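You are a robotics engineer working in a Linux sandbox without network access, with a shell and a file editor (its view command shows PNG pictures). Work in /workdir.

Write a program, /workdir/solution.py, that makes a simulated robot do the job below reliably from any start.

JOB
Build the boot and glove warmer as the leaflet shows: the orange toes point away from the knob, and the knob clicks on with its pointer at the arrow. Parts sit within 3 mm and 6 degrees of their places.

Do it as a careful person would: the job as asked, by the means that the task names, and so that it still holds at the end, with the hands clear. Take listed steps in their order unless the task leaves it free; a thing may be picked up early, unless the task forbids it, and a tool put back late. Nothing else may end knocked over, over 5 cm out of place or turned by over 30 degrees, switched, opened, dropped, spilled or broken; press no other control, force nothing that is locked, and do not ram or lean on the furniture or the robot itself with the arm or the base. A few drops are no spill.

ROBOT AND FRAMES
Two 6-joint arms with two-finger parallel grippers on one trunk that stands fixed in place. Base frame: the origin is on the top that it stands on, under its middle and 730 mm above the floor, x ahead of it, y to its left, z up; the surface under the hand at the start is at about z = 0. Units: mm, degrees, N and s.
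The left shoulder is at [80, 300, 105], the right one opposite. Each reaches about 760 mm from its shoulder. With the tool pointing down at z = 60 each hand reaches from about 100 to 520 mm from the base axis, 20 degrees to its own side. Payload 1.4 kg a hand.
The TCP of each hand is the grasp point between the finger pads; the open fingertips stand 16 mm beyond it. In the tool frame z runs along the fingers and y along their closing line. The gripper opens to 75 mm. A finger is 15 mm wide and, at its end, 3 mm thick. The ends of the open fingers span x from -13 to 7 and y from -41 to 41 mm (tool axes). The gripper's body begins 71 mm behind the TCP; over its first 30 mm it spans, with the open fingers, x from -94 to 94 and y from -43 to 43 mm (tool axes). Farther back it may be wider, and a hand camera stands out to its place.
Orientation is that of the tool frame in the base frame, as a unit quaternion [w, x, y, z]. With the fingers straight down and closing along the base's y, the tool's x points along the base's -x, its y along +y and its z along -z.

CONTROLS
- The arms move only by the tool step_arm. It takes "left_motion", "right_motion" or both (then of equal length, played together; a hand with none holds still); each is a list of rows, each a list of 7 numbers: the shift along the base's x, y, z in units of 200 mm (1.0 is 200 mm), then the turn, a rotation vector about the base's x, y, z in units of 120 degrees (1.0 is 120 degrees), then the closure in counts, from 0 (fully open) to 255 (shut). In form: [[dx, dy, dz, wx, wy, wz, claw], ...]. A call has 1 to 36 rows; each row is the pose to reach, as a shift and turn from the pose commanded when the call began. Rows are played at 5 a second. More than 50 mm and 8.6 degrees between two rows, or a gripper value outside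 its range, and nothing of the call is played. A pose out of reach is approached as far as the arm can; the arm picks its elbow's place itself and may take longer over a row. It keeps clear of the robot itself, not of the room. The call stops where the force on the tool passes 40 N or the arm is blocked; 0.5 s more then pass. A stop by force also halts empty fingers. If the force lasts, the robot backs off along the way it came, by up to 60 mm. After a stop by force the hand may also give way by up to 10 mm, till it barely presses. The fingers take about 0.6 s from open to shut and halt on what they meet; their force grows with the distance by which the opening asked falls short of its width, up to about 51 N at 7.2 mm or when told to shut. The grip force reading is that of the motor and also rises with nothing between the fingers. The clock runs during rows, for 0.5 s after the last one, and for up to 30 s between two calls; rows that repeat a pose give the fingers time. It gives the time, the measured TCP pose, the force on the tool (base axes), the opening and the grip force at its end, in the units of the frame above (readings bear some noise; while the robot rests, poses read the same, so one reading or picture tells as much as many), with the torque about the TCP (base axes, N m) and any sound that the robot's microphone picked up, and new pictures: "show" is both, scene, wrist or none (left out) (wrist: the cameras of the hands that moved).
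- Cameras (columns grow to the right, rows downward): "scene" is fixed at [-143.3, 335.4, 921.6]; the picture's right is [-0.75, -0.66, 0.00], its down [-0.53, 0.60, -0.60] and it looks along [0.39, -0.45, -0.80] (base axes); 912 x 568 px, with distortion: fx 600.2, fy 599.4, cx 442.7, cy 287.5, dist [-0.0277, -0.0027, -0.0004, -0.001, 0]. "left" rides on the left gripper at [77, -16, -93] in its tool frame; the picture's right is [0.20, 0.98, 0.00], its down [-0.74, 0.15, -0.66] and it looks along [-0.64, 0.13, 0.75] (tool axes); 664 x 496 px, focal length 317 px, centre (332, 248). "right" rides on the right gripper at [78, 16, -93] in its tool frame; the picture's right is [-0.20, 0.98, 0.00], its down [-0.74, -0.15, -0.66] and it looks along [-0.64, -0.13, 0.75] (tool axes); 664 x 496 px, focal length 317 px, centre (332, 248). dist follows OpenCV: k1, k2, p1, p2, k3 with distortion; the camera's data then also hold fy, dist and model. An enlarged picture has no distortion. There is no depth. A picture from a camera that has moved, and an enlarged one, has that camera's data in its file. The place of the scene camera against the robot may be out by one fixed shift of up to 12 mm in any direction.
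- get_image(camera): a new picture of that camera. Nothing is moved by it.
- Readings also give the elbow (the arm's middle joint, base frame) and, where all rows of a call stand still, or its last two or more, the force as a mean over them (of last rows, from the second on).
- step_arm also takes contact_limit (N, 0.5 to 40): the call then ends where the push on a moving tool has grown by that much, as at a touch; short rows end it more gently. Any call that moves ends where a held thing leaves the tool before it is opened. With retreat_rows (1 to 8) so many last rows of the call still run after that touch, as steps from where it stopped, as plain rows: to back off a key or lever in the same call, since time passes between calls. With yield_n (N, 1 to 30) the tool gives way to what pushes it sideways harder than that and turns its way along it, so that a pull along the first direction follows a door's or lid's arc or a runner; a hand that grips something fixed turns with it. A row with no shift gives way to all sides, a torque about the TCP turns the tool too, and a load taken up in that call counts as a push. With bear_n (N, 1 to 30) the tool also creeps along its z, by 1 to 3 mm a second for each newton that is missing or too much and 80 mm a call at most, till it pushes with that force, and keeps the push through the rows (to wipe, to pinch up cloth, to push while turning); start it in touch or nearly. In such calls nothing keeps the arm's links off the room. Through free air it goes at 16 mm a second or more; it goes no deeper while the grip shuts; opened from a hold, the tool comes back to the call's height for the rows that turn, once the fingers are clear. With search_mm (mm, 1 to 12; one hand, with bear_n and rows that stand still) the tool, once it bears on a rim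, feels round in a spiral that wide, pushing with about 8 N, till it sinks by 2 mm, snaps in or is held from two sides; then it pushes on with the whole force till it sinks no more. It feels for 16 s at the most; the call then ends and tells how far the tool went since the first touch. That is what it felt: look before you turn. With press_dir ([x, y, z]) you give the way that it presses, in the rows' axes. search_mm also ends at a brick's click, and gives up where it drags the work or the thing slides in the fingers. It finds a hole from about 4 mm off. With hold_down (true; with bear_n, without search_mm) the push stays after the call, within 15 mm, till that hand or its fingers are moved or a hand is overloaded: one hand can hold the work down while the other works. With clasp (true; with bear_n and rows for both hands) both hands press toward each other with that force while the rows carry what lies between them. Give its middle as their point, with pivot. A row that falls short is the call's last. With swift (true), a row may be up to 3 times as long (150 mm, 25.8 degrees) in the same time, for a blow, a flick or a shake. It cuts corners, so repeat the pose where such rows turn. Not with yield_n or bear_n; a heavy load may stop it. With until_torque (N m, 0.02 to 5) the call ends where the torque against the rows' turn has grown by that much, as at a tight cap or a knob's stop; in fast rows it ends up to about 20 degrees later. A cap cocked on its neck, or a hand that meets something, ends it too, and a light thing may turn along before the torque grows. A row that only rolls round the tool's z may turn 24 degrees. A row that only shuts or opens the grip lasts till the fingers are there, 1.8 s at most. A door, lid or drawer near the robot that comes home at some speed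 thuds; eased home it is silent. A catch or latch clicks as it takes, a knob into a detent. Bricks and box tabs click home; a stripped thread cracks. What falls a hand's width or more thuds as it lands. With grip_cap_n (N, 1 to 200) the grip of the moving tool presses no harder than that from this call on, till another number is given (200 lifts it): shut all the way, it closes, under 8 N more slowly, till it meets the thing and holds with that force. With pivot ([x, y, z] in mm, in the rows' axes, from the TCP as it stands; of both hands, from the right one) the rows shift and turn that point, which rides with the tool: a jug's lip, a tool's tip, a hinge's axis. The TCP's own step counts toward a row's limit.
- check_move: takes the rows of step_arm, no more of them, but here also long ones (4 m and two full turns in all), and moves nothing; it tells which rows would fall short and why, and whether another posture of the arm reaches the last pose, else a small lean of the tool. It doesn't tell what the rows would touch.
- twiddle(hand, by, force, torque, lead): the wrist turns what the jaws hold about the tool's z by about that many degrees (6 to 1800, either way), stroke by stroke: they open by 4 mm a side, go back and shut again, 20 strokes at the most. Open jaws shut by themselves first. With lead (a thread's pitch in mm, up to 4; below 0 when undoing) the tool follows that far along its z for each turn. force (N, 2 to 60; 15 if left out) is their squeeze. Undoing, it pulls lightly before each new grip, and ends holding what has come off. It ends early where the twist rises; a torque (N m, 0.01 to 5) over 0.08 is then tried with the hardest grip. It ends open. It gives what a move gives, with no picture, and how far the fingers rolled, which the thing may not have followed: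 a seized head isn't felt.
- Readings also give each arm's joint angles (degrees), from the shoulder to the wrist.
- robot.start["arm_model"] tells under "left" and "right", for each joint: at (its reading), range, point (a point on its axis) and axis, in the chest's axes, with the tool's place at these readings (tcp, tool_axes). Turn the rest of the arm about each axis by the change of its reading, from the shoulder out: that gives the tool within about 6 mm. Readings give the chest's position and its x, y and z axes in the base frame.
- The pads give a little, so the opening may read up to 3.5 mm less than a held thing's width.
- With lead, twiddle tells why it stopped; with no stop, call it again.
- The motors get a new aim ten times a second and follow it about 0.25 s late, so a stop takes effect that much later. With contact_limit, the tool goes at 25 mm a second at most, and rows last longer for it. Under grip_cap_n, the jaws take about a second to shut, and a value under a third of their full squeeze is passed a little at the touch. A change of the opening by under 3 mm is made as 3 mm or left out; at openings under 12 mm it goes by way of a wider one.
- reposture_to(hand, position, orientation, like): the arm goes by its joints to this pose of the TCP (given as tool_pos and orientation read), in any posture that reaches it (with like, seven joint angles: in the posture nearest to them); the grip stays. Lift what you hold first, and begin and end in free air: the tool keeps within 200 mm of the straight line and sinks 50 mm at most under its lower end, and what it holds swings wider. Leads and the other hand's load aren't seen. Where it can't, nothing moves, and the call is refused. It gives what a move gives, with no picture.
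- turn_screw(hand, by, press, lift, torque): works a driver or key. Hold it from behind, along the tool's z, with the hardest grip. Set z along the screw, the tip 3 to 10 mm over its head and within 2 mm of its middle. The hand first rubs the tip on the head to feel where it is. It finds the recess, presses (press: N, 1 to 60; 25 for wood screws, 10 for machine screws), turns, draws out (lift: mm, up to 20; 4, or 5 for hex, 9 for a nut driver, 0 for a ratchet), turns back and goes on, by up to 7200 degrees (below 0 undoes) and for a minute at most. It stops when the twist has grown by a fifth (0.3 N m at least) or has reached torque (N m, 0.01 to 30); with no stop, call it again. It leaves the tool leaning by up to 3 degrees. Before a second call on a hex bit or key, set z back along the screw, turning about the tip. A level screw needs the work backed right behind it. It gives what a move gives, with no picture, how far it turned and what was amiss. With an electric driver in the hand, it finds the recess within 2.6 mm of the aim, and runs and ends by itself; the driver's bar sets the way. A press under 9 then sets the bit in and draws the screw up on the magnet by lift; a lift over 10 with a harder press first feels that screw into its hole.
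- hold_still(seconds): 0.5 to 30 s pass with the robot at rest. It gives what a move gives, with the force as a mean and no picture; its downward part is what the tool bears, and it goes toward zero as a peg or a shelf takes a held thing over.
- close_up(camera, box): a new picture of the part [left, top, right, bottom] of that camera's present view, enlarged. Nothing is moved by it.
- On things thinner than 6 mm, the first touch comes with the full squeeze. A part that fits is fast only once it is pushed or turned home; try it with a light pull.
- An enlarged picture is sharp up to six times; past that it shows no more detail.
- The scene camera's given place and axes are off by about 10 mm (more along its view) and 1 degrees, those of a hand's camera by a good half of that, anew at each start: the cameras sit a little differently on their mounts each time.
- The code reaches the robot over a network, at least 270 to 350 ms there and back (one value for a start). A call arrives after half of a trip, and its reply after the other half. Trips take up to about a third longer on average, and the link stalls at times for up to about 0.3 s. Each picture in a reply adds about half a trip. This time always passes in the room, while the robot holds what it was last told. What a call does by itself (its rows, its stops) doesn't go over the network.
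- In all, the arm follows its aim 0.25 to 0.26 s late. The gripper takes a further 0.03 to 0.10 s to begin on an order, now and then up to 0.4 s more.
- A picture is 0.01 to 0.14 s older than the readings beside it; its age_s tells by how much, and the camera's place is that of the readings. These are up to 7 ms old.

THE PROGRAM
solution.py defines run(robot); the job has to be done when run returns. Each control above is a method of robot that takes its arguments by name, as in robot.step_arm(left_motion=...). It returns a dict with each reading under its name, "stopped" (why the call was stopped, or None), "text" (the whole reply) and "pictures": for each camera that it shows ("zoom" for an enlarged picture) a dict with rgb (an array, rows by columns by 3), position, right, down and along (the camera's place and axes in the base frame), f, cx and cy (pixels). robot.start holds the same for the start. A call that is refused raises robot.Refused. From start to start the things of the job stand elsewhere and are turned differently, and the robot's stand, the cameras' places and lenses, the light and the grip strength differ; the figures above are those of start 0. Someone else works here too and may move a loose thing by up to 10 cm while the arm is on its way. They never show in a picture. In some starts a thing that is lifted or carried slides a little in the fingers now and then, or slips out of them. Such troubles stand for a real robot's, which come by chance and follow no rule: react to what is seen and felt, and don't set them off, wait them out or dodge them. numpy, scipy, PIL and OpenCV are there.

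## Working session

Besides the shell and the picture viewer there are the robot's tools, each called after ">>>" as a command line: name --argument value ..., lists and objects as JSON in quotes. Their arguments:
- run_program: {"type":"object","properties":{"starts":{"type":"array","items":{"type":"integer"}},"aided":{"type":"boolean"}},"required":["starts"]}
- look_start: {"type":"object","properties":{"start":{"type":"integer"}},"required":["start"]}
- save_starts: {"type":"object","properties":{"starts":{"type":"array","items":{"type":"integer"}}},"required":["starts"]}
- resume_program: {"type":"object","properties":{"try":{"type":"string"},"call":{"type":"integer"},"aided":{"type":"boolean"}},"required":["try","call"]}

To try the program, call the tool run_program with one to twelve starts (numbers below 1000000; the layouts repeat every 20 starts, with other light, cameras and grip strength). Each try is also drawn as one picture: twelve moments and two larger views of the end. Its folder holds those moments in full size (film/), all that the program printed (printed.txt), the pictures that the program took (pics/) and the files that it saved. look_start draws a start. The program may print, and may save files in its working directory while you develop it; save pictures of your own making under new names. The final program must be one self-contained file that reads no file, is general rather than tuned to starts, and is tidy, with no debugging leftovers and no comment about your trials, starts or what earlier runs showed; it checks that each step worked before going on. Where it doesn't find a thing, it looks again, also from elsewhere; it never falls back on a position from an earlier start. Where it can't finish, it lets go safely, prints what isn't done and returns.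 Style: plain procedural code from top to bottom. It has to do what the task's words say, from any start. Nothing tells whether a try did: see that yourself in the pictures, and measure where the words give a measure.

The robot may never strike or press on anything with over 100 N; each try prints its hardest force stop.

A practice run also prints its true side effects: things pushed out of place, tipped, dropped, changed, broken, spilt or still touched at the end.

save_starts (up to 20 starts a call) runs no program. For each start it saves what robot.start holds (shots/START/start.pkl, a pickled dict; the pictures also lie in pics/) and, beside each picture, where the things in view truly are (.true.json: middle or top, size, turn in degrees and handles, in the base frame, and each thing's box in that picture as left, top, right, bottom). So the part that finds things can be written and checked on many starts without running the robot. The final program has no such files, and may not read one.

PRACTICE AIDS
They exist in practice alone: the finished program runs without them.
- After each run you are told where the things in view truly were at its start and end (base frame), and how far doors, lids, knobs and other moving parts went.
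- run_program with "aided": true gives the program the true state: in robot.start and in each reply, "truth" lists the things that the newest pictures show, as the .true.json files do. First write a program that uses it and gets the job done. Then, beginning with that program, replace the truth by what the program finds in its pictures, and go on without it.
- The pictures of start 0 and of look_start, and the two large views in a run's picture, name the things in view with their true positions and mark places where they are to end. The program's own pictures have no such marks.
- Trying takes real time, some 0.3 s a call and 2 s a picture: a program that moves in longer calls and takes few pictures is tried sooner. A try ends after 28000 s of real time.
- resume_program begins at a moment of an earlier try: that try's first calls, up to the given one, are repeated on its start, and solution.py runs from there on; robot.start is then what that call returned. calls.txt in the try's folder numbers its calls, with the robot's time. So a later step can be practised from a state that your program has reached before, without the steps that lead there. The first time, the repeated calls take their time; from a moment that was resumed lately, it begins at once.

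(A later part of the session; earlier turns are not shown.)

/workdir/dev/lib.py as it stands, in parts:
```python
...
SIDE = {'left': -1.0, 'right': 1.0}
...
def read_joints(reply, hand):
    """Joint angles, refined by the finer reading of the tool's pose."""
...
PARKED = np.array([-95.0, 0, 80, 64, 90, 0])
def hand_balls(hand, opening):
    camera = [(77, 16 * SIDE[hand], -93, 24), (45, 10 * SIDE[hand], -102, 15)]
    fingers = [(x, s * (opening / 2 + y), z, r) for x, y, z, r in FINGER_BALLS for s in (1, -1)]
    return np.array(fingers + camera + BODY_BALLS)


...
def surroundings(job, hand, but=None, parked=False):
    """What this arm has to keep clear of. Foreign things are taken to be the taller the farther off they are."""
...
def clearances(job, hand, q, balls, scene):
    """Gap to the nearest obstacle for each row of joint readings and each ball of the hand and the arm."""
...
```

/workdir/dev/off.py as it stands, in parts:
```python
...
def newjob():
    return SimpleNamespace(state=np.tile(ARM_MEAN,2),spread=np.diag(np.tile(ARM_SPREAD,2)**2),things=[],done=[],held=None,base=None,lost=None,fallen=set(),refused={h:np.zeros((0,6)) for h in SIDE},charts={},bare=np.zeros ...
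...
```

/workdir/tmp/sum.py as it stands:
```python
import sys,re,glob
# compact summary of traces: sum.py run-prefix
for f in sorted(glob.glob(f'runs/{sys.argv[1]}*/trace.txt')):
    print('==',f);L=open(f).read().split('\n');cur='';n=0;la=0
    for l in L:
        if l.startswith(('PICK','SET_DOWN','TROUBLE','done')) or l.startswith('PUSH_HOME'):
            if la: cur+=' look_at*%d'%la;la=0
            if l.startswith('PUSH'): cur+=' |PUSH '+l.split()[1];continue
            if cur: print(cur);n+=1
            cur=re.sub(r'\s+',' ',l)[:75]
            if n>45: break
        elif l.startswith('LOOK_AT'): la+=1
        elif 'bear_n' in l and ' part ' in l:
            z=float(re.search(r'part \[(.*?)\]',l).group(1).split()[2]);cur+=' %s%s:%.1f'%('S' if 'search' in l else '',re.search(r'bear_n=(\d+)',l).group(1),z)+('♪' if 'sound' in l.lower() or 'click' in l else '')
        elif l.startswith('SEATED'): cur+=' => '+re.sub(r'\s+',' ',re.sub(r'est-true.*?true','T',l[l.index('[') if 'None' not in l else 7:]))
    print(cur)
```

```bash
cd /workdir && cat >> dev/off.py <<'EOF'
def load_calls(run):
    import glob
    f=open(glob.glob(f'/workdir/runs/{run}*/calls.pkl')[0],'rb');L=[]
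    try:
        while 1: L.append(pickle.load(f))
    except EOFError: pass
    return L
EOF
python3 - <<'EOF'
import sys;sys.path.insert(0,'dev')
from off import *
from collections import Counter
for run in ('010_start40','010_start41','010_start42','010_start43'):
    L=load_calls(run);C=Counter(k for n,name,kw,r in L for k in r)
    print(run,{k:c for k,c in C.items() if c<len(L)*0.5})
    for n,name,kw,r in L[:700]:
        ex={k:v for k,v in r.items() if C[k]<len(L)*0.2 and k not in('truth',) and 'force' not in k}
        if ex or r.get('stopped'): print('  ',n,{k:v for k,v in kw.items() if 'motion' not in k and k!='press_dir'},str(ex)[:200],(r.get('stopped') or '')[:150])
EOF
grep -n -B7 -A3 "TROUBLE" runs/010_start40/trace.txt | head -24 | cut -c1-240
```

```text
010_start40 {'left_mean force': 1485, 'right_mean force': 1485, "right joints allow a turn about the tool's z of": 1433, '2.01 times; it has an f, cx and cy of its own': 13, 'heard': 2, 'stopped in row 1 (right hand)': 1}
   50 {'camera': 'right', 'box': [170, 60, 500, 306]} {'2.01 times; it has an f, cx and cy of its own': ''} 
   54 {'camera': 'right', 'box': [170, 60, 500, 306]} {'2.01 times; it has an f, cx and cy of its own': ''} 
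   57 {'camera': 'right', 'box': [170, 60, 500, 306]} {'2.01 times; it has an f, cx and cy of its own': ''} 
   65 {'camera': 'right', 'box': [170, 60, 500, 306]} {'2.01 times; it has an f, cx and cy of its own': ''} 
   81 {'camera': 'right', 'box': [170, 60, 500, 306]} {'2.01 times; it has an f, cx and cy of its own': ''} 
   87 {'camera': 'right', 'box': [170, 60, 500, 306]} {'2.01 times; it has an f, cx and cy of its own': ''} 
   91 {'camera': 'right', 'box': [170, 60, 500, 306]} {'2.01 times; it has an f, cx and cy of its own': ''} 
   97 {'bear_n': 28} {'heard': 'snap'} 
   100 {'camera': 'right', 'box': [170, 60, 500, 306]} {'2.01 times; it has an f, cx and cy of its own': ''} 
   114 {'camera': 'right', 'box': [170, 60, 500, 306]} {'2.01 times; it has an f, cx and cy of its own': ''} 
   119 {'camera': 'right', 'box': [170, 60, 500, 306]} {'2.01 times; it has an f, cx and cy of its own': ''} 
   122 {'camera': 'right', 'box': [170, 60, 500, 306]} {'2.01 times; it has an f, cx and cy of its own': ''} 
   129 {'camera': 'right', 'box': [170, 60, 500, 306]} {'2.01 times; it has an f, cx and cy of its own': ''} 
   143 {'camera': 'right', 'box': [170, 60, 500, 306]} {'2.01 times; it has an f, cx and cy of its own': ''} 
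   145 {} {'heard': 'thud', 'stopped in row 1 (right hand)': 'the held thing left the tool; the commanded pose is now the measured one'} stopped in row 1 (right hand): the held thing left the tool; the commanded pose is now the measured one
010_start41 {"left joints allow a turn about the tool's z of": 158, 'left_mean force': 222, 'right_mean force': 222, '2.01 times; it has an f, cx and cy of its own': 91, 'heard': 1, 'right hand out of reach, approached as far as the arm can': 9}
   41 {'camera': 'left', 'box': [170, 60, 500, 306]} {'2.01 times; it has an f, cx and cy of its own': ''} 
   46 {'camera': 'left', 'box': [170, 60, 500, 306]} {'2.01 times; it has an f, cx and cy of its own': ''} 
   50 {'camera': 'left', 'box': [170, 60, 500, 306]} {'2.01 times; it has an f, cx and cy of its own': ''} 
   61 {'camera': 'left', 'box': [170, 60, 500, 306]} {'2.01 times; it has an f, cx and cy of its own': ''} 
   77 {'camera': 'right', 'box': [170, 60, 500, 306]} {'2.01 times; it has an f, cx and cy of its own': ''} 
   83 {'camera': 'left', 'box': [170, 60, 500, 306]} {'2.01 times; it has an f, cx and cy of its own': ''} 
   86 {'camera': 'left', 'box': [170, 60, 500, 306]} {'2.01 times; it has an f, cx and cy of its own': ''} 
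   91 {'camera': 'left', 'box': [170, 60, 500, 306]} {'2.01 times; it has an f, cx and cy of its own': ''} 
   94 {'camera': 'left', 'box': [170, 60, 500, 306]} {'2.01 times; it has an f, cx and cy of its own': ''} 
   97 {'camera': 'left', 'box': [170, 60, 500, 306]} {'2.01 times; it has an f, cx and cy of its own': ''} 
   100 {'camera': 'left', 'box': [170, 60, 500, 306]} {'2.01 times; it has an f, cx and cy of its own': ''} 
   103 {'camera': 'left', 'box': [170, 60, 500, 306]} {'2.01 times; it has an f, cx and cy of its own': ''} 
   106 {'camera': 'left', 'box': [170, 60, 500, 306]} {'2.01 times; it has an f, cx and cy of its own': ''} 
   109 {'camera': 'left', 'box': [170, 60, 500, 306]} {'2.01 times; it has an f, cx and cy of its own': ''} 
   112 {'camera': 'left', 'box': [170, 60, 500, 306]} {'2.01 times; it has an f, cx and cy of its own': ''} 
   115 {'camera': 'left', 'box': [170, 60, 500, 306]} {'2.01 times; it has an f, cx and cy of its own': ''} 
   118 {'camera': 'left', 'box': [170, 60, 500, 306]} {'2.01 times; it has an f, cx and cy of its own': ''} 
   122 {'camera': 'left', 'box': [170, 60, 500, 306]} {'2.01 times; it has an f, cx and cy of its own': ''} 
   125 {'camera': 'left', 'box': [170, 60, 500, 306]} {'2.01 times; it has an f, cx and cy of its own': ''} 
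   130 {'camera': 'left', 'box': [170, 60, 500, 306]} {'2.01 times; it has an f, cx and cy of its own': ''} 
   136 {'camera': 'left', 'box': [170, 60, 500, 306]} {'2.01 times; it has an f, cx and cy of its own': ''} 
   139 {'camera': 'left', 'box': [170, 60, 500, 306]} {'2.01 times; it has an f, cx and cy of its own': ''} 
   144 {'camera': 'left', 'box': [170, 60, 500, 306]} {'2.01 times; it has an f, cx and cy of its own': ''} 
   148 {'camera': 'left', 'box': [170, 60, 500, 306]} {'2.01 times; it has an f, cx and cy of its own': ''} 
   151 {'camera': 'left', 'box': [170, 60, 500, 306]} {'2.01 times; it has an f, cx and cy of its own': ''} 
   157 {'camera': 'left', 'box': [170, 60, 500, 306]} {'2.01 times; it has an f, cx and cy of its own': ''} 
   161 {'camera': 'left', 'box': [170, 60, 500, 306]} {'2.01 times; it has an f, cx and cy of its own': ''} 
   164 {'camera': 'left', 'box': [170, 60, 500, 306]} {'2.01 times; it has an f, cx and cy of its own': ''} 
   170 {'camera': 'left', 'box': [170, 60, 500, 306]} {'2.01 times; it has an f, cx and cy of its own': ''} 
   174 {'camera': 'left', 'box': [170, 60, 500, 306]} {'2.01 times; it has an f, cx and cy of its own': ''} 
   178 {'camera': 'left', 'box': [170, 60, 500, 306]} {'2.01 times; it has an f, cx and cy of its own': ''} 
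   181 {'camera': 'left', 'box': [170, 60, 500, 306]} {'2.01 times; it has an f, cx and cy of its own': ''} 
   190 {'camera': 'right', 'box': [170, 60, 500, 306]} {'2.01 times; it has an f, cx and cy of its own': ''} 
   194 {'camera': 'right', 'box': [170, 60, 500, 306]} {'2.01 times; it has an f, cx and cy of its own': ''} 
   200 {'bear_n': 16} {'heard': 'snap'} 
   204 {'camera': 'right', 'box': [170, 60, 500, 306]} {'2.01 times; it has an f, cx and cy of its own': ''} 
   220 {'camera': 'right', 'box': [170, 60, 500, 306]} {'2.01 times; it has an f, cx and cy of its own': ''} 
   225 {'camera': 'right', 'box': [170, 60, 500, 306]} {'2.01 times; it has an f, cx and cy of its own': ''} 
   229 {'camera': 'right', 'box': [170, 60, 500, 306]} {'2.01 times; it has an f, cx and cy of its own': ''} 
   237 {'camera': 'right', 'box': [170, 60, 500, 306]} {'2.01 times; it has an f, cx and cy of its own': ''} 
   253 {'camera': 'right', 'box': [170, 60, 500, 306]} {'2.01 times; it has an f, cx and cy of its own': ''} 
   258 {'camera': 'right', 'box': [170, 60, 500, 306]} {'2.01 times; it has an f, cx and cy of its own': ''} 
   261 {'camera': 'right', 'box': [170, 60, 500, 306]} {'2.01 times; it has an f, cx and cy of its own': ''} 
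   272 {'camera': 'right', 'box': [170, 60, 500, 306]} {'2.01 times; it has an f, cx and cy of its own': ''} 
   290 {'camera': 'right', 'box': [170, 60, 500, 306]} {'2.01 times; it has an f, cx and cy of its own': ''} 
   294 {'camera': 'right', 'box': [170, 60, 500, 306]} {'2.01 times; it has an f, cx and cy of its own': ''} 
   298 {'camera': 'right', 'box': [170, 60, 500, 306]} {'2.01 times; it has an f, cx and cy of its own': ''} 
   307 {'camera': 'right', 'box': [170, 60, 500, 306]} {'2.01 times; it has an f, cx and cy of its own': ''} 
   323 {'camera': 'right', 'box': [170, 60, 500, 306]} {'2.01 times; it has an f, cx and cy of its own': ''} 
   327 {'camera': 'right', 'box': [170, 60, 500, 306]} {'2.01 times; it has an f, cx and cy of its own': ''} 
   331 {'camera': 'right', 'box': [170, 60, 500, 306]} {'2.01 times; it has an f, cx and cy of its own': ''} 
   339 {'camera': 'right', 'box': [170, 60, 500, 306]} {'2.01 times; it has an f, cx and cy of its own': ''} 
   358 {'camera': 'left', 'box': [170, 60, 500, 306]} {'2.01 times; it has an f, cx and cy of its own': ''} 
   363 {'camera': 'left', 'box': [170, 60, 500, 306]} {'2.01 times; it has an f, cx and cy of its own': ''} 
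   366 {'camera': 'left', 'box': [170, 60, 500, 306]} {'2.01 times; it has an f, cx and cy of its own': ''} 
   373 {'camera': 'left', 'box': [170, 60, 500, 306]} {'2.01 times; it has an f, cx and cy of its own': ''} 
   393 {'camera': 'right', 'box': [170, 60, 500, 306]} {'2.01 times; it has an f, cx and cy of its own': ''} 
   397 {'camera': 'right', 'box': [170, 60, 500, 306]} {'2.01 times; it has an f, cx and cy of its own': ''} 
   400 {'camera': 'right', 'box': [170, 60, 500, 306]} {'2.01 times; it has an f, cx and cy of its own': ''} 
   409 {'camera': 'right', 'box': [170, 60, 500, 306]} {'2.01 times; it has an f, cx and cy of its own': ''} 
   412 {'camera': 'right', 'box': [170, 60, 500, 306]} {'2.01 times; it has an f, cx and cy of its own': ''} 
   415 {'camera': 'right', 'box': [170, 60, 500, 306]} {'2.01 times; it has an f, cx and cy of its own': ''} 
   424 {'camera': 'right', 'box': [170, 60, 500, 306]} {'2.01 times; it has an f, cx and cy of its own': ''} 
   427 {'camera': 'right', 'box': [170, 60, 500, 306]} {'2.01 times; it has an f, cx and cy of its own': ''} 
   433 {'camera': 'right', 'box': [170, 60, 500, 306]} {'2.01 times; it has an f, cx and cy of its own': ''} 
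   438 {'bear_n': 28} {'right hand out of reach, approached as far as the arm can': "row 8 (row 8: the arm would meet the robot's body; short by 0.0 mm and 0.0 degrees)"} 
   441 {'camera': 'right', 'box': [170, 60, 500, 306]} {'2.01 times; it has an f, cx and cy of its own': ''} 
   444 {'camera': 'right', 'box': [170, 60, 500, 306]} {'2.01 times; it has an f, cx and cy of its own': ''} 
   449 {'camera': 'right', 'box': [170, 60, 500, 306]} {'2.01 times; it has an f, cx and cy of its own': ''} 
   453 {'bear_n': 16} {'right hand out of reach, approached as far as the arm can': "row 1 (row 1: the arm would meet the robot's body; short by 0.0 mm and 0.0 degrees)"} 
   454 {'bear_n': 28} {'right hand out of reach, approached as far as the arm can': "row 1 (row 1: the arm would meet the robot's body; short by 0.0 mm and 0.0 degrees)"} 
   455 {'bear_n': 1} {'right hand out of reach, approached as far as the arm can': "row 5 (row 5: the arm would meet the robot's body; short by 0.0 mm and 0.0 degrees)"} 
   457 {'camera': 'right', 'box': [170, 60, 500, 306]} {'2.01 times; it has an f, cx and cy of its own': ''} 
   460 {'camera': 'right', 'box': [170, 60, 500, 306]} {'2.01 times; it has an f, cx and cy of its own': ''} 
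   463 {'camera': 'right', 'box': [170, 60, 500, 306]} {'2.01 times; it has an f, cx and cy of its own': ''} 
   469 {'bear_n': 16} {'right hand out of reach, approached as far as the arm can': "row 1 (row 1: the arm would meet the robot's body; short by 0.0 mm and 0.0 degrees)"} 
   470 {'bear_n': 28} {'right hand out of reach, approached as far as the arm can': "row 1 (row 1: the arm would meet the robot's body; short by 0.0 mm and 0.0 degrees)"} 
   471 {'bear_n': 1} {'right hand out of reach, approached as far as the arm can': "row 5 (row 5: the arm would meet the robot's body; short by 0.0 mm and 0.0 degrees)"} 
   473 {'camera': 'right', 'box': [170, 60, 500, 306]} {'2.01 times; it has an f, cx and cy of its own': ''} 
   476 {'camera': 'right', 'box': [170, 60, 500, 306]} {'2.01 times; it has an f, cx and cy of its own': ''} 
   480 {'camera': 'right', 'box': [170, 60, 500, 306]} {'2.01 times; it has an f, cx and cy of its own': ''} 
   484 {'bear_n': 16} {'right hand out of reach, approached as far as the arm can': "row 1 (row 1: the arm would meet the robot's body; short by 0.0 mm and 0.0 degrees)"} 
   485 {'bear_n': 28} {'right hand out of reach, approached as far as the arm can': "row 1 (row 1: the arm would meet the robot's body; short by 0.0 mm and 0.0 degrees)"} 
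   488 {'camera': 'right', 'box': [170, 60, 500, 306]} {'2.01 times; it has an f, cx and cy of its own': ''} 
   491 {'camera': 'right', 'box': [170, 60, 500, 306]} {'2.01 times; it has an f, cx and cy of its own': ''} 
   495 {'camera': 'right', 'box': [170, 60, 500, 306]} {'2.01 times; it has an f, cx and cy of its own': ''} 
   498 {'camera': 'right', 'box': [170, 60, 500, 306]} {'2.01 times; it has an f, cx and cy of its own': ''} 
   505 {'camera': 'right', 'box': [170, 60, 500, 306]} {'2.01 times; it has an f, cx and cy of its own': ''} 
   521 {'camera': 'right', 'box': [170, 60, 500, 306]} {'2.01 times; it has an f, cx and cy of its own': ''} 
   526 {'camera': 'right', 'box': [170, 60, 500, 306]} {'2.01 times; it has an f, cx and cy of its own': ''} 
   529 {'camera': 'right', 'box': [170, 60, 500, 306]} {'2.01 times; it has an f, cx and cy of its own': ''} 
   537 {'camera': 'right', 'box': [170, 60, 500, 306]} {'2.01 times; it has an f, cx and cy of its own': ''} 
   540 {'camera': 'right', 'box': [170, 60, 500, 306]} {'2.01 times; it has an f, cx and cy of its own': ''} 
   547 {'camera': 'right', 'box': [170, 60, 500, 306]} {'2.01 times; it has an f, cx and cy of its own': ''} 
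   555 {'camera': 'right', 'box': [170, 60, 500, 306]} {'2.01 times; it has an f, cx and cy of its own': ''} 
   558 {'camera': 'right', 'box': [170, 60, 500, 306]} {'2.01 times; it has an f, cx and cy of its own': ''} 
   565 {'camera': 'right', 'box': [170, 60, 500, 306]} {'2.01 times; it has an f, cx and cy of its own': ''} 
   574 {'camera': 'right', 'box': [170, 60, 500, 306]} {'2.01 times; it has an f, cx and cy of its own': ''} 
   577 {'camera': 'right', 'box': [170, 60, 500, 306]} {'2.01 times; it has an f, cx and cy of its own': ''} 
   583 {'camera': 'right', 'box': [170, 60, 500, 306]} {'2.01 times; it has an f, cx and cy of its own': ''} 
   592 {'camera': 'right', 'box': [170, 60, 500, 306]} {'2.01 times; it has an f, cx and cy of its own': ''} 
010_start42 {'left_mean force': 201, 'right_mean force': 201, "right joints allow a turn about the tool's z of": 53, '2.01 times; it has an f, cx and cy of its own': 62, 'heard': 1, 'left hand out of reach, approached as far as the arm can': 1}
   15 {} {"right joints allow a turn about the tool's z of": [130.0, -120.0]} 
   16 {} {"right joints allow a turn about the tool's z of": [250.0, -20.0]} 
   17 {'show': 'wrist'} {"right joints allow a turn about the tool's z of": [250.0, -20.0]} 
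   18 {} {"right joints allow a turn about the tool's z of": [110.0, -140.0]} 
   19 {} {"right joints allow a turn about the tool's z of": [10.0, -230.0]} 
   20 {'show': 'wrist'} {"right joints allow a turn about the tool's z of": [10.0, -230.0]} 
   21 {} {"right joints allow a turn about the tool's z of": [10.0, -240.0]} 
   22 {'show': 'wrist'} {"right joints allow a turn about the tool's z of": [10.0, -240.0]} 
   23 {} {"right joints allow a turn about the tool's z of": [10.0, -230.0]} 
   24 {'show': 'wrist'} {"right joints allow a turn about the tool's z of": [10.0, -230.0]} 
   25 {} {"right joints allow a turn about the tool's z of": [10.0, -260.0]} 
   26 {'show': 'wrist'} {"right joints allow a turn about the tool's z of": [10.0, -260.0]} 
   27 {} {"right joints allow a turn about the tool's z of": [0.0, -250.0]} 
< truncated lines 133-207 >
...s an f, cx and cy of its own': ''} 
   287 {'camera': 'left', 'box': [170, 60, 500, 306]} {'2.01 times; it has an f, cx and cy of its own': ''} 
   297 {'camera': 'left', 'box': [170, 60, 500, 306]} {'2.01 times; it has an f, cx and cy of its own': ''} 
   312 {'camera': 'left', 'box': [170, 60, 500, 306]} {'2.01 times; it has an f, cx and cy of its own': ''} 
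   317 {'camera': 'left', 'box': [170, 60, 500, 306]} {'2.01 times; it has an f, cx and cy of its own': ''} 
   323 {'camera': 'left', 'box': [170, 60, 500, 306]} {'2.01 times; it has an f, cx and cy of its own': ''} 
   331 {'camera': 'left', 'box': [170, 60, 500, 306]} {'2.01 times; it has an f, cx and cy of its own': ''} 
   334 {'camera': 'left', 'box': [170, 60, 500, 306]} {'2.01 times; it has an f, cx and cy of its own': ''} 
   338 {'camera': 'left', 'box': [170, 60, 500, 306]} {'2.01 times; it has an f, cx and cy of its own': ''} 
   343 {'bear_n': 28} {'left hand out of reach, approached as far as the arm can': "row 1 (row 1: the arm would meet the robot's body; short by 0.0 mm and 0.0 degrees)"} 
   346 {'camera': 'left', 'box': [170, 60, 500, 306]} {'2.01 times; it has an f, cx and cy of its own': ''} 
   361 {'camera': 'left', 'box': [170, 60, 500, 306]} {'2.01 times; it has an f, cx and cy of its own': ''} 
   365 {'camera': 'left', 'box': [170, 60, 500, 306]} {'2.01 times; it has an f, cx and cy of its own': ''} 
   368 {'camera': 'left', 'box': [170, 60, 500, 306]} {'2.01 times; it has an f, cx and cy of its own': ''} 
   376 {'camera': 'left', 'box': [170, 60, 500, 306]} {'2.01 times; it has an f, cx and cy of its own': ''} 
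   390 {'camera': 'left', 'box': [170, 60, 500, 306]} {'2.01 times; it has an f, cx and cy of its own': ''} 
   394 {'camera': 'left', 'box': [170, 60, 500, 306]} {'2.01 times; it has an f, cx and cy of its own': ''} 
   397 {'camera': 'left', 'box': [170, 60, 500, 306]} {'2.01 times; it has an f, cx and cy of its own': ''} 
   404 {'camera': 'left', 'box': [170, 60, 500, 306]} {'2.01 times; it has an f, cx and cy of its own': ''} 
   420 {'camera': 'left', 'box': [170, 60, 500, 306]} {'2.01 times; it has an f, cx and cy of its own': ''} 
   425 {'camera': 'left', 'box': [170, 60, 500, 306]} {'2.01 times; it has an f, cx and cy of its own': ''} 
   428 {'camera': 'left', 'box': [170, 60, 500, 306]} {'2.01 times; it has an f, cx and cy of its own': ''} 
   435 {'camera': 'left', 'box': [170, 60, 500, 306]} {'2.01 times; it has an f, cx and cy of its own': ''} 
   438 {'camera': 'left', 'box': [170, 60, 500, 306]} {'2.01 times; it has an f, cx and cy of its own': ''} 
   443 {'camera': 'left', 'box': [170, 60, 500, 306]} {'2.01 times; it has an f, cx and cy of its own': ''} 
   451 {'camera': 'left', 'box': [170, 60, 500, 306]} {'2.01 times; it has an f, cx and cy of its own': ''} 
   454 {'camera': 'left', 'box': [170, 60, 500, 306]} {'2.01 times; it has an f, cx and cy of its own': ''} 
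   461 {'camera': 'left', 'box': [170, 60, 500, 306]} {'2.01 times; it has an f, cx and cy of its own': ''} 
   470 {'camera': 'left', 'box': [170, 60, 500, 306]} {'2.01 times; it has an f, cx and cy of its own': ''} 
   473 {'camera': 'left', 'box': [170, 60, 500, 306]} {'2.01 times; it has an f, cx and cy of its own': ''} 
010_start43 {"left joints allow a turn about the tool's z of": 51, 'left_mean force': 158, 'right_mean force': 158, '2.01 times; it has an f, cx and cy of its own': 46, 'right hand out of reach, approached as far as the arm can': 3, 'heard': 1}
   1 {} {"left joints allow a turn about the tool's z of": [120.0, -120.0]} 
   2 {} {"left joints allow a turn about the tool's z of": [20.0, -250.0]} 
   3 {'show': 'wrist'} {"left joints allow a turn about the tool's z of": [20.0, -250.0]} 
   4 {} {"left joints allow a turn about the tool's z of": [140.0, -110.0]} 
   5 {} {"left joints allow a turn about the tool's z of": [240.0, -10.0]} 
   6 {'show': 'wrist'} {"left joints allow a turn about the tool's z of": [240.0, -10.0]} 
   7 {} {"left joints allow a turn about the tool's z of": [240.0, -10.0]} 
   8 {'show': 'wrist'} {"left joints allow a turn about the tool's z of": [240.0, -10.0]} 
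   9 {} {"left joints allow a turn about the tool's z of": [230.0, -10.0]} 
   10 {'show': 'wrist'} {"left joints allow a turn about the tool's z of": [230.0, -10.0]} 
   11 {} {"left joints allow a turn about the tool's z of": [260.0, -10.0]} 
   12 {'show': 'wrist'} {"left joints allow a turn about the tool's z of": [260.0, -10.0]} 
   13 {} {"left joints allow a turn about the tool's z of": [250.0, 0.0]} 
   14 {'show': 'wrist'} {"left joints allow a turn about the tool's z of": [250.0, 0.0]} 
   29 {} {"left joints allow a turn about the tool's z of": [120.0, -120.0]} 
   42 {'camera': 'right', 'box': [170, 60, 500, 306]} {'2.01 times; it has an f, cx and cy of its own': ''} 
   46 {'camera': 'right', 'box': [170, 60, 500, 306]} {'2.01 times; it has an f, cx and cy of its own': ''} 
   50 {'camera': 'right', 'box': [170, 60, 500, 306]} {'2.01 times; it has an f, cx and cy of its own': ''} 
   59 {'camera': 'right', 'box': [170, 60, 500, 306]} {'2.01 times; it has an f, cx and cy of its own': ''} 
   74 {'camera': 'right', 'box': [170, 60, 500, 306]} {'2.01 times; it has an f, cx and cy of its own': ''} 
   78 {'camera': 'right', 'box': [170, 60, 500, 306]} {'2.01 times; it has an f, cx and cy of its own': ''} 
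   83 {'camera': 'right', 'box': [170, 60, 500, 306]} {'2.01 times; it has an f, cx and cy of its own': ''} 
   88 {'bear_n': 28} {'right hand out of reach, approached as far as the arm can': "row 5 (row 5: the arm would meet the robot's body; short by 0.0 mm and 0.0 degrees)", 'heard': 'snap'} 
   91 {'camera': 'right', 'box': [170, 60, 500, 306]} {'2.01 times; it has an f, cx and cy of its own': ''} 
   105 {'camera': 'right', 'box': [170, 60, 500, 306]} {'2.01 times; it has an f, cx and cy of its own': ''} 
   109 {'camera': 'right', 'box': [170, 60, 500, 306]} {'2.01 times; it has an f, cx and cy of its own': ''} 
   112 {'camera': 'right', 'box': [170, 60, 500, 306]} {'2.01 times; it has an f, cx and cy of its own': ''} 
   119 {'camera': 'right', 'box': [170, 60, 500, 306]} {'2.01 times; it has an f, cx and cy of its own': ''} 
   133 {'camera': 'right', 'box': [170, 60, 500, 306]} {'2.01 times; it has an f, cx and cy of its own': ''} 
   137 {'camera': 'right', 'box': [170, 60, 500, 306]} {'2.01 times; it has an f, cx and cy of its own': ''} 
   140 {'camera': 'right', 'box': [170, 60, 500, 306]} {'2.01 times; it has an f, cx and cy of its own': ''} 
   149 {'camera': 'right', 'box': [170, 60, 500, 306]} {'2.01 times; it has an f, cx and cy of its own': ''} 
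   165 {'camera': 'right', 'box': [170, 60, 500, 306]} {'2.01 times; it has an f, cx and cy of its own': ''} 
   169 {'camera': 'right', 'box': [170, 60, 500, 306]} {'2.01 times; it has an f, cx and cy of its own': ''} 
   174 {'camera': 'right', 'box': [170, 60, 500, 306]} {'2.01 times; it has an f, cx and cy of its own': ''} 
   181 {'camera': 'right', 'box': [170, 60, 500, 306]} {'2.01 times; it has an f, cx and cy of its own': ''} 
   196 {'camera': 'right', 'box': [170, 60, 500, 306]} {'2.01 times; it has an f, cx and cy of its own': ''} 
   201 {'camera': 'right', 'box': [170, 60, 500, 306]} {'2.01 times; it has an f, cx and cy of its own': ''} 
   205 {'camera': 'right', 'box': [170, 60, 500, 306]} {'2.01 times; it has an f, cx and cy of its own': ''} 
   215 {'camera': 'right', 'box': [170, 60, 500, 306]} {'2.01 times; it has an f, cx and cy of its own': ''} 
   233 {'camera': 'right', 'box': [170, 60, 500, 306]} {'2.01 times; it has an f, cx and cy of its own': ''} 
   238 {'camera': 'right', 'box': [170, 60, 500, 306]} {'2.01 times; it has an f, cx and cy of its own': ''} 
   242 {'camera': 'right', 'box': [170, 60, 500, 306]} {'2.01 times; it has an f, cx and cy of its own': ''} 
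   250 {'camera': 'right', 'box': [170, 60, 500, 306]} {'2.01 times; it has an f, cx and cy of its own': ''} 
   253 {'camera': 'right', 'box': [170, 60, 500, 306]} {'2.01 times; it has an f, cx and cy of its own': ''} 
   259 {'camera': 'right', 'box': [170, 60, 500, 306]} {'2.01 times; it has an f, cx and cy of its own': ''} 
   266 {'bear_n': 16} {'right hand out of reach, approached as far as the arm can': "row 7 (row 7: the arm would meet the robot's body; short by 0.0 mm and 0.0 degrees)"} 
   267 {'bear_n': 28} {'right hand out of reach, approached as far as the arm can': "row 1 (row 1: the arm would meet the robot's body; short by 0.0 mm and 0.0 degrees)"} 
   270 {'camera': 'right', 'box': [170, 60, 500, 306]} {'2.01 times; it has an f, cx and cy of its own': ''} 
   275 {} {"left joints allow a turn about the tool's z of": [120.0, -120.0]} 
   276 {} {"left joints allow a turn about the tool's z of": [60.0, -180.0]} 
   277 {} {"left joints allow a turn about the tool's z of": [10.0, -230.0]} 
   278 {} {"left joints allow a turn about the tool's z of": [20.0, -230.0]} 
   279 {'show': 'wrist'} {"left joints allow a turn about the tool's z of": [20.0, -230.0]} 
   280 {} {"left joints allow a turn about the tool's z of": [20.0, -220.0]} 
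   281 {'show': 'wrist'} {"left joints allow a turn about the tool's z of": [20.0, -220.0]} 
   282 {} {"left joints allow a turn about the tool's z of": [20.0, -220.0]} 
   283 {} {"left joints allow a turn about the tool's z of": [20.0, -220.0]} 
   284 {'show': 'wrist'} {"left joints allow a turn about the tool's z of": [20.0, -220.0]} 
   285 {} {"left joints allow a turn about the tool's z of": [20.0, -220.0]} 
   286 {} {"left joints allow a turn about the tool's z of": [20.0, -220.0]} 
   287 {'show': 'wrist'} {"left joints allow a turn about the tool's z of": [20.0, -220.0]} 
   288 {'camera': 'left', 'box': [170, 60, 500, 306]} {'2.01 times; it has an f, cx and cy of its own': ''} 
   289 {} {"left joints allow a turn about the tool's z of": [20.0, -220.0]} 
   290 {} {"left joints allow a turn about the tool's z of": [120.0, -110.0]} 
   291 {} {"left joints allow a turn about the tool's z of": [120.0, -110.0]} 
   292 {'show': 'wrist'} {"left joints allow a turn about the tool's z of": [120.0, -110.0]} 
   293 {'camera': 'left', 'box': [170, 60, 500, 306]} {'2.01 times; it has an f, cx and cy of its own': ''} 
   294 {} {"left joints allow a turn about the tool's z of": [120.0, -120.0]} 
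   295 {} {"left joints allow a turn about the tool's z of": [120.0, -120.0]} 
   296 {'show': 'wrist'} {"left joints allow a turn about the tool's z of": [120.0, -120.0]} 
   297 {'camera': 'left', 'box': [170, 60, 500, 306]} {'2.01 times; it has an f, cx and cy of its own': ''} 
   298 {} {"left joints allow a turn about the tool's z of": [120.0, -120.0]} 
   299 {} {"left joints allow a turn about the tool's z of": [120.0, -120.0]} 
   300 {} {"left joints allow a turn about the tool's z of": [120.0, -120.0]} 
   301 {} {"left joints allow a turn about the tool's z of": [120.0, -120.0]} 
   302 {'bear_n': 8} {"left joints allow a turn about the tool's z of": [120.0, -120.0]} 
   303 {'bear_n': 16} {"left joints allow a turn about the tool's z of": [120.0, -120.0]} 
   304 {'bear_n': 28} {"left joints allow a turn about the tool's z of": [100.0, -120.0]} 
   305 {'bear_n': 1} {"left joints allow a turn about the tool's z of": [120.0, -120.0]} 
   306 {'show': 'wrist'} {"left joints allow a turn about the tool's z of": [120.0, -120.0]} 
   307 {'camera': 'left', 'box': [170, 60, 500, 306]} {'2.01 times; it has an f, cx and cy of its own': ''} 
   308 {} {"left joints allow a turn about the tool's z of": [120.0, -120.0]} 
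   309 {} {"left joints allow a turn about the tool's z of": [120.0, -120.0]} 
   310 {'show': 'wrist'} {"left joints allow a turn about the tool's z of": [120.0, -120.0]} 
   311 {} {"left joints allow a turn about the tool's z of": [120.0, -110.0]} 
   312 {} {"left joints allow a turn about the tool's z of": [120.0, -120.0]} 
   313 {} {"left joints allow a turn about the tool's z of": [120.0, -120.0]} 
   314 {} {"left joints allow a turn about the tool's z of": [120.0, -120.0]} 
   325 {'camera': 'right', 'box': [170, 60, 500, 306]} {'2.01 times; it has an f, cx and cy of its own': ''} 
   329 {'camera': 'right', 'box': [170, 60, 500, 306]} {'2.01 times; it has an f, cx and cy of its own': ''} 
   332 {'camera': 'right', 'box': [170, 60, 500, 306]} {'2.01 times; it has an f, cx and cy of its own': ''} 
   340 {'camera': 'right', 'box': [170, 60, 500, 306]} {'2.01 times; it has an f, cx and cy of its own': ''} 
   343 {'camera': 'right', 'box': [170, 60, 500, 306]} {'2.01 times; it has an f, cx and cy of its own': ''} 
   348 {'camera': 'right', 'box': [170, 60, 500, 306]} {'2.01 times; it has an f, cx and cy of its own': ''} 
   359 {'camera': 'right', 'box': [170, 60, 500, 306]} {'2.01 times; it has an f, cx and cy of its own': ''} 
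   362 {'camera': 'right', 'box': [170, 60, 500, 306]} {'2.01 times; it has an f, cx and cy of its own': ''} 
   369 {'camera': 'right', 'box': [170, 60, 500, 306]} {'2.01 times; it has an f, cx and cy of its own': ''} 
   377 {'camera': 'right', 'box': [170, 60, 500, 306]} {'2.01 times; it has an f, cx and cy of its own': ''} 
   380 {'camera': 'right', 'box': [170, 60, 500, 306]} {'2.01 times; it has an f, cx and cy of its own': ''} 
240-   held slip [ 1.   0.1 -0.1  0.4 -0.2 -0. ] in base [ -23.7 -326.7   32.6] axis [ 0.5 -0.3] head -0.5 est-true [ 7.2 -4.4  0.6] true [232.0, -527.0, 76.0] yaw -66.0 tilt 1
241-   base [ 258.6 -204.2    0.7] est-true [ 3.5 -4.2  1.9] true [255.0, -200.0, 39.0] yaw -90.0 tilt 0
242-CHOOSE_GOAL c143 
243-  (0.0s)
244-PUSH_HOME c143 short tube [42. 55. 60.]
245-  c144 t285.9 r n4 [ 239.1 -531.9  204.8] part [ -24.2 -326.7  154.7] F [-1.3  2.  -3.7] w 41.4   
246-  c145 t287.2 r n11 [ 246.3 -526.2  206.7] part [ -17.  -321.3  156.5] F [-0.9  0.  -0.5] w 0.0  stopped in row 1 (right hand): the held thing left the tool; the commanded pose is now the measured one heard: thud
247:TROUBLE c145 the short tube slipped out of the fingers
248-LOOK_AT c145 [ 246. -528.   25.] missing {'short tube': 1}
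249-  c146 t291.3 r n16 [ 295.6 -528.   175. ]  F [1.4 0.5 0.6] w 74.7   
250-  c147 t292.3 r n1 [ 295.5 -528.   175. ]  F [ 0.3 -0.7  0.4] w 74.7   
--
469- LOOK 81 0.2s seen [] shares  play [0. 0. 0. 0. 0. 0.] unsure []
470-   base [ 258.4 -203.8    0.7] 
471-LOOK_AT c251 [159. 720.  25.] missing {'short tube': 1}
472-  c252 t548.4 l n7 [112.2 763.7 244.3]  F [0.4 0.8 0.6] w 75.0   
473-  c253 t549.4 l n1 [112.6 763.7 244.3]  F [ 0.3 -2.2 -1.9] w 75.0   
474- LOOK 82 0.1s seen [] shares  play [0. 0. 0. 0. 0. 0.] unsure []
475-   base [ 258.4 -203.8    0.7] 
476:TROUBLE c253 not found: short tube
477-LOOK_AT c253 [ 246. -528.   25.] missing {'short tube': 1}
478-  c254 t553.1 l n12 [ 23.9 652.6 239.4]  F [-0.8  3.8  2.8] w 75.0   
479-  c255 t556.2 r n11 [ 232.7 -570.7  202.3]  F [ 0.5 -3.   1.2] w 74.7   
--
```

```bash
cd /workdir
python3 - <<'EOF'
import sys;sys.path.insert(0,'dev')
from off import *
for run in ('010_start41','010_start42','010_start43'):
    for n,name,kw,r in load_calls(run):
        for k,v in r.items():
            if 'out of reach' in k and kw.get('bear_n')==28 and n in (438,343,88,267):
                h=k.split()[0];q=read_joints(r,h);job=newjob();job.bare[:]=1;job.q={a:PARKED for a in SIDE};job.state=job.state*0
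                g=clearances(job,h,q[None],hand_balls(h,41),surroundings(job,h))[0]
                print(run,n,h,q,np.array(r[h+'_tool_pos']),'min gap',g.min().round(1),'ball',g.argmin())
EOF
awk '/^PICK c64/,0' runs/010_start41/trace.txt | grep -A3 "LOOK_AT" | grep "LOOK" | cut -c1-130 | head -8;  awk '/^PICK c64/,0' runs/010_start41/trace.txt | grep " LOOK " | cut -c1-190 | head -5
```

```text
010_start41 438 right [ 32.8 -48.8 136.7  46.2  91.    6.4] [ 232.3 -186.6  149.2] min gap 14.9 ball 29
010_start42 343 left [ 33.  -48.6 134.8  51.1  92.    1. ] [224.9 199.1 149.5] min gap 14.6 ball 16
010_start43 88 right [-30.3 -41.3 140.3  72.1  72.7 -58.3] [ 163.5 -344.8   79.5] min gap 4.9 ball 20
010_start43 267 right [-44.9 -50.8 137.2  50.7  99.3   8. ] [ 177.8 -446.8  142.4] min gap 8.6 ball 16
LOOK_AT c77 [ 333. -471.   25.] missing {'boot nozzle': 1}
LOOK_AT c77 [ 375. -522.   25.] missing {'boot nozzle': 1}
LOOK_AT c77 [ 270. -495.   25.] missing {'boot nozzle': 1}
LOOK_AT c77 [ 354. -408.   25.] missing {'boot nozzle': 1}
LOOK_AT c83 [ 384.  -429.2   28. ] missing {'boot nozzle': 1}
LOOK_AT c83 [ 411. -453.   25.] missing {'boot nozzle': 1}
LOOK_AT c83 [ 417. -354.   25.] missing {'boot nozzle': 1}
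 LOOK 26 0.4s seen ['ba', 'sh', 'sh', 'lo', 'sh'] shares 0.90/318 0.00/0 1.00/44 0.97/100 0.84/47 0.98/79 play [-0.13 -0.01 -0.01 
 LOOK 21 0.3s seen ['sh', 'lo', 'kn'] shares 0.91/84 0.96/96 0.88/38 0.04/2 0.00/0 play [-0.01 -0.02 -0.01 -0.06  0.08 -0.  ] unsure []
 LOOK 22 0.3s seen ['sh', 'lo', 'kn'] shares 1.00/54 0.94/82 0.72/31 0.00/0 play [-0.03 -0.04 -0.05  0.01  0.    0.02] unsure []
 LOOK 23 0.2s seen ['sh', 'lo', 'kn'] shares 1.00/43 0.93/74 0.79/34 0.00/0 play [ 0.09 -0.03 -0.06  0.04 -0.11 -0.03] unsure []
 LOOK 24 0.3s seen ['sh', 'lo'] shares 1.00/24 0.95/73 0.94/88 1.00/16 play [ 0.14  0.03  0.02 -0.06 -0.02  0.01] unsure []
 LOOK 25 0.6s seen ['ba', 'sh', 'lo', 'sh'] shares 0.97/233 0.00/0 0.96/46 0.95/80 0.91/82 0.83/154 0.73/135 play [ 0.05 -0.06 -0.08 -0.27  0.07 -0.13] unsure ['boot nozzle']
```

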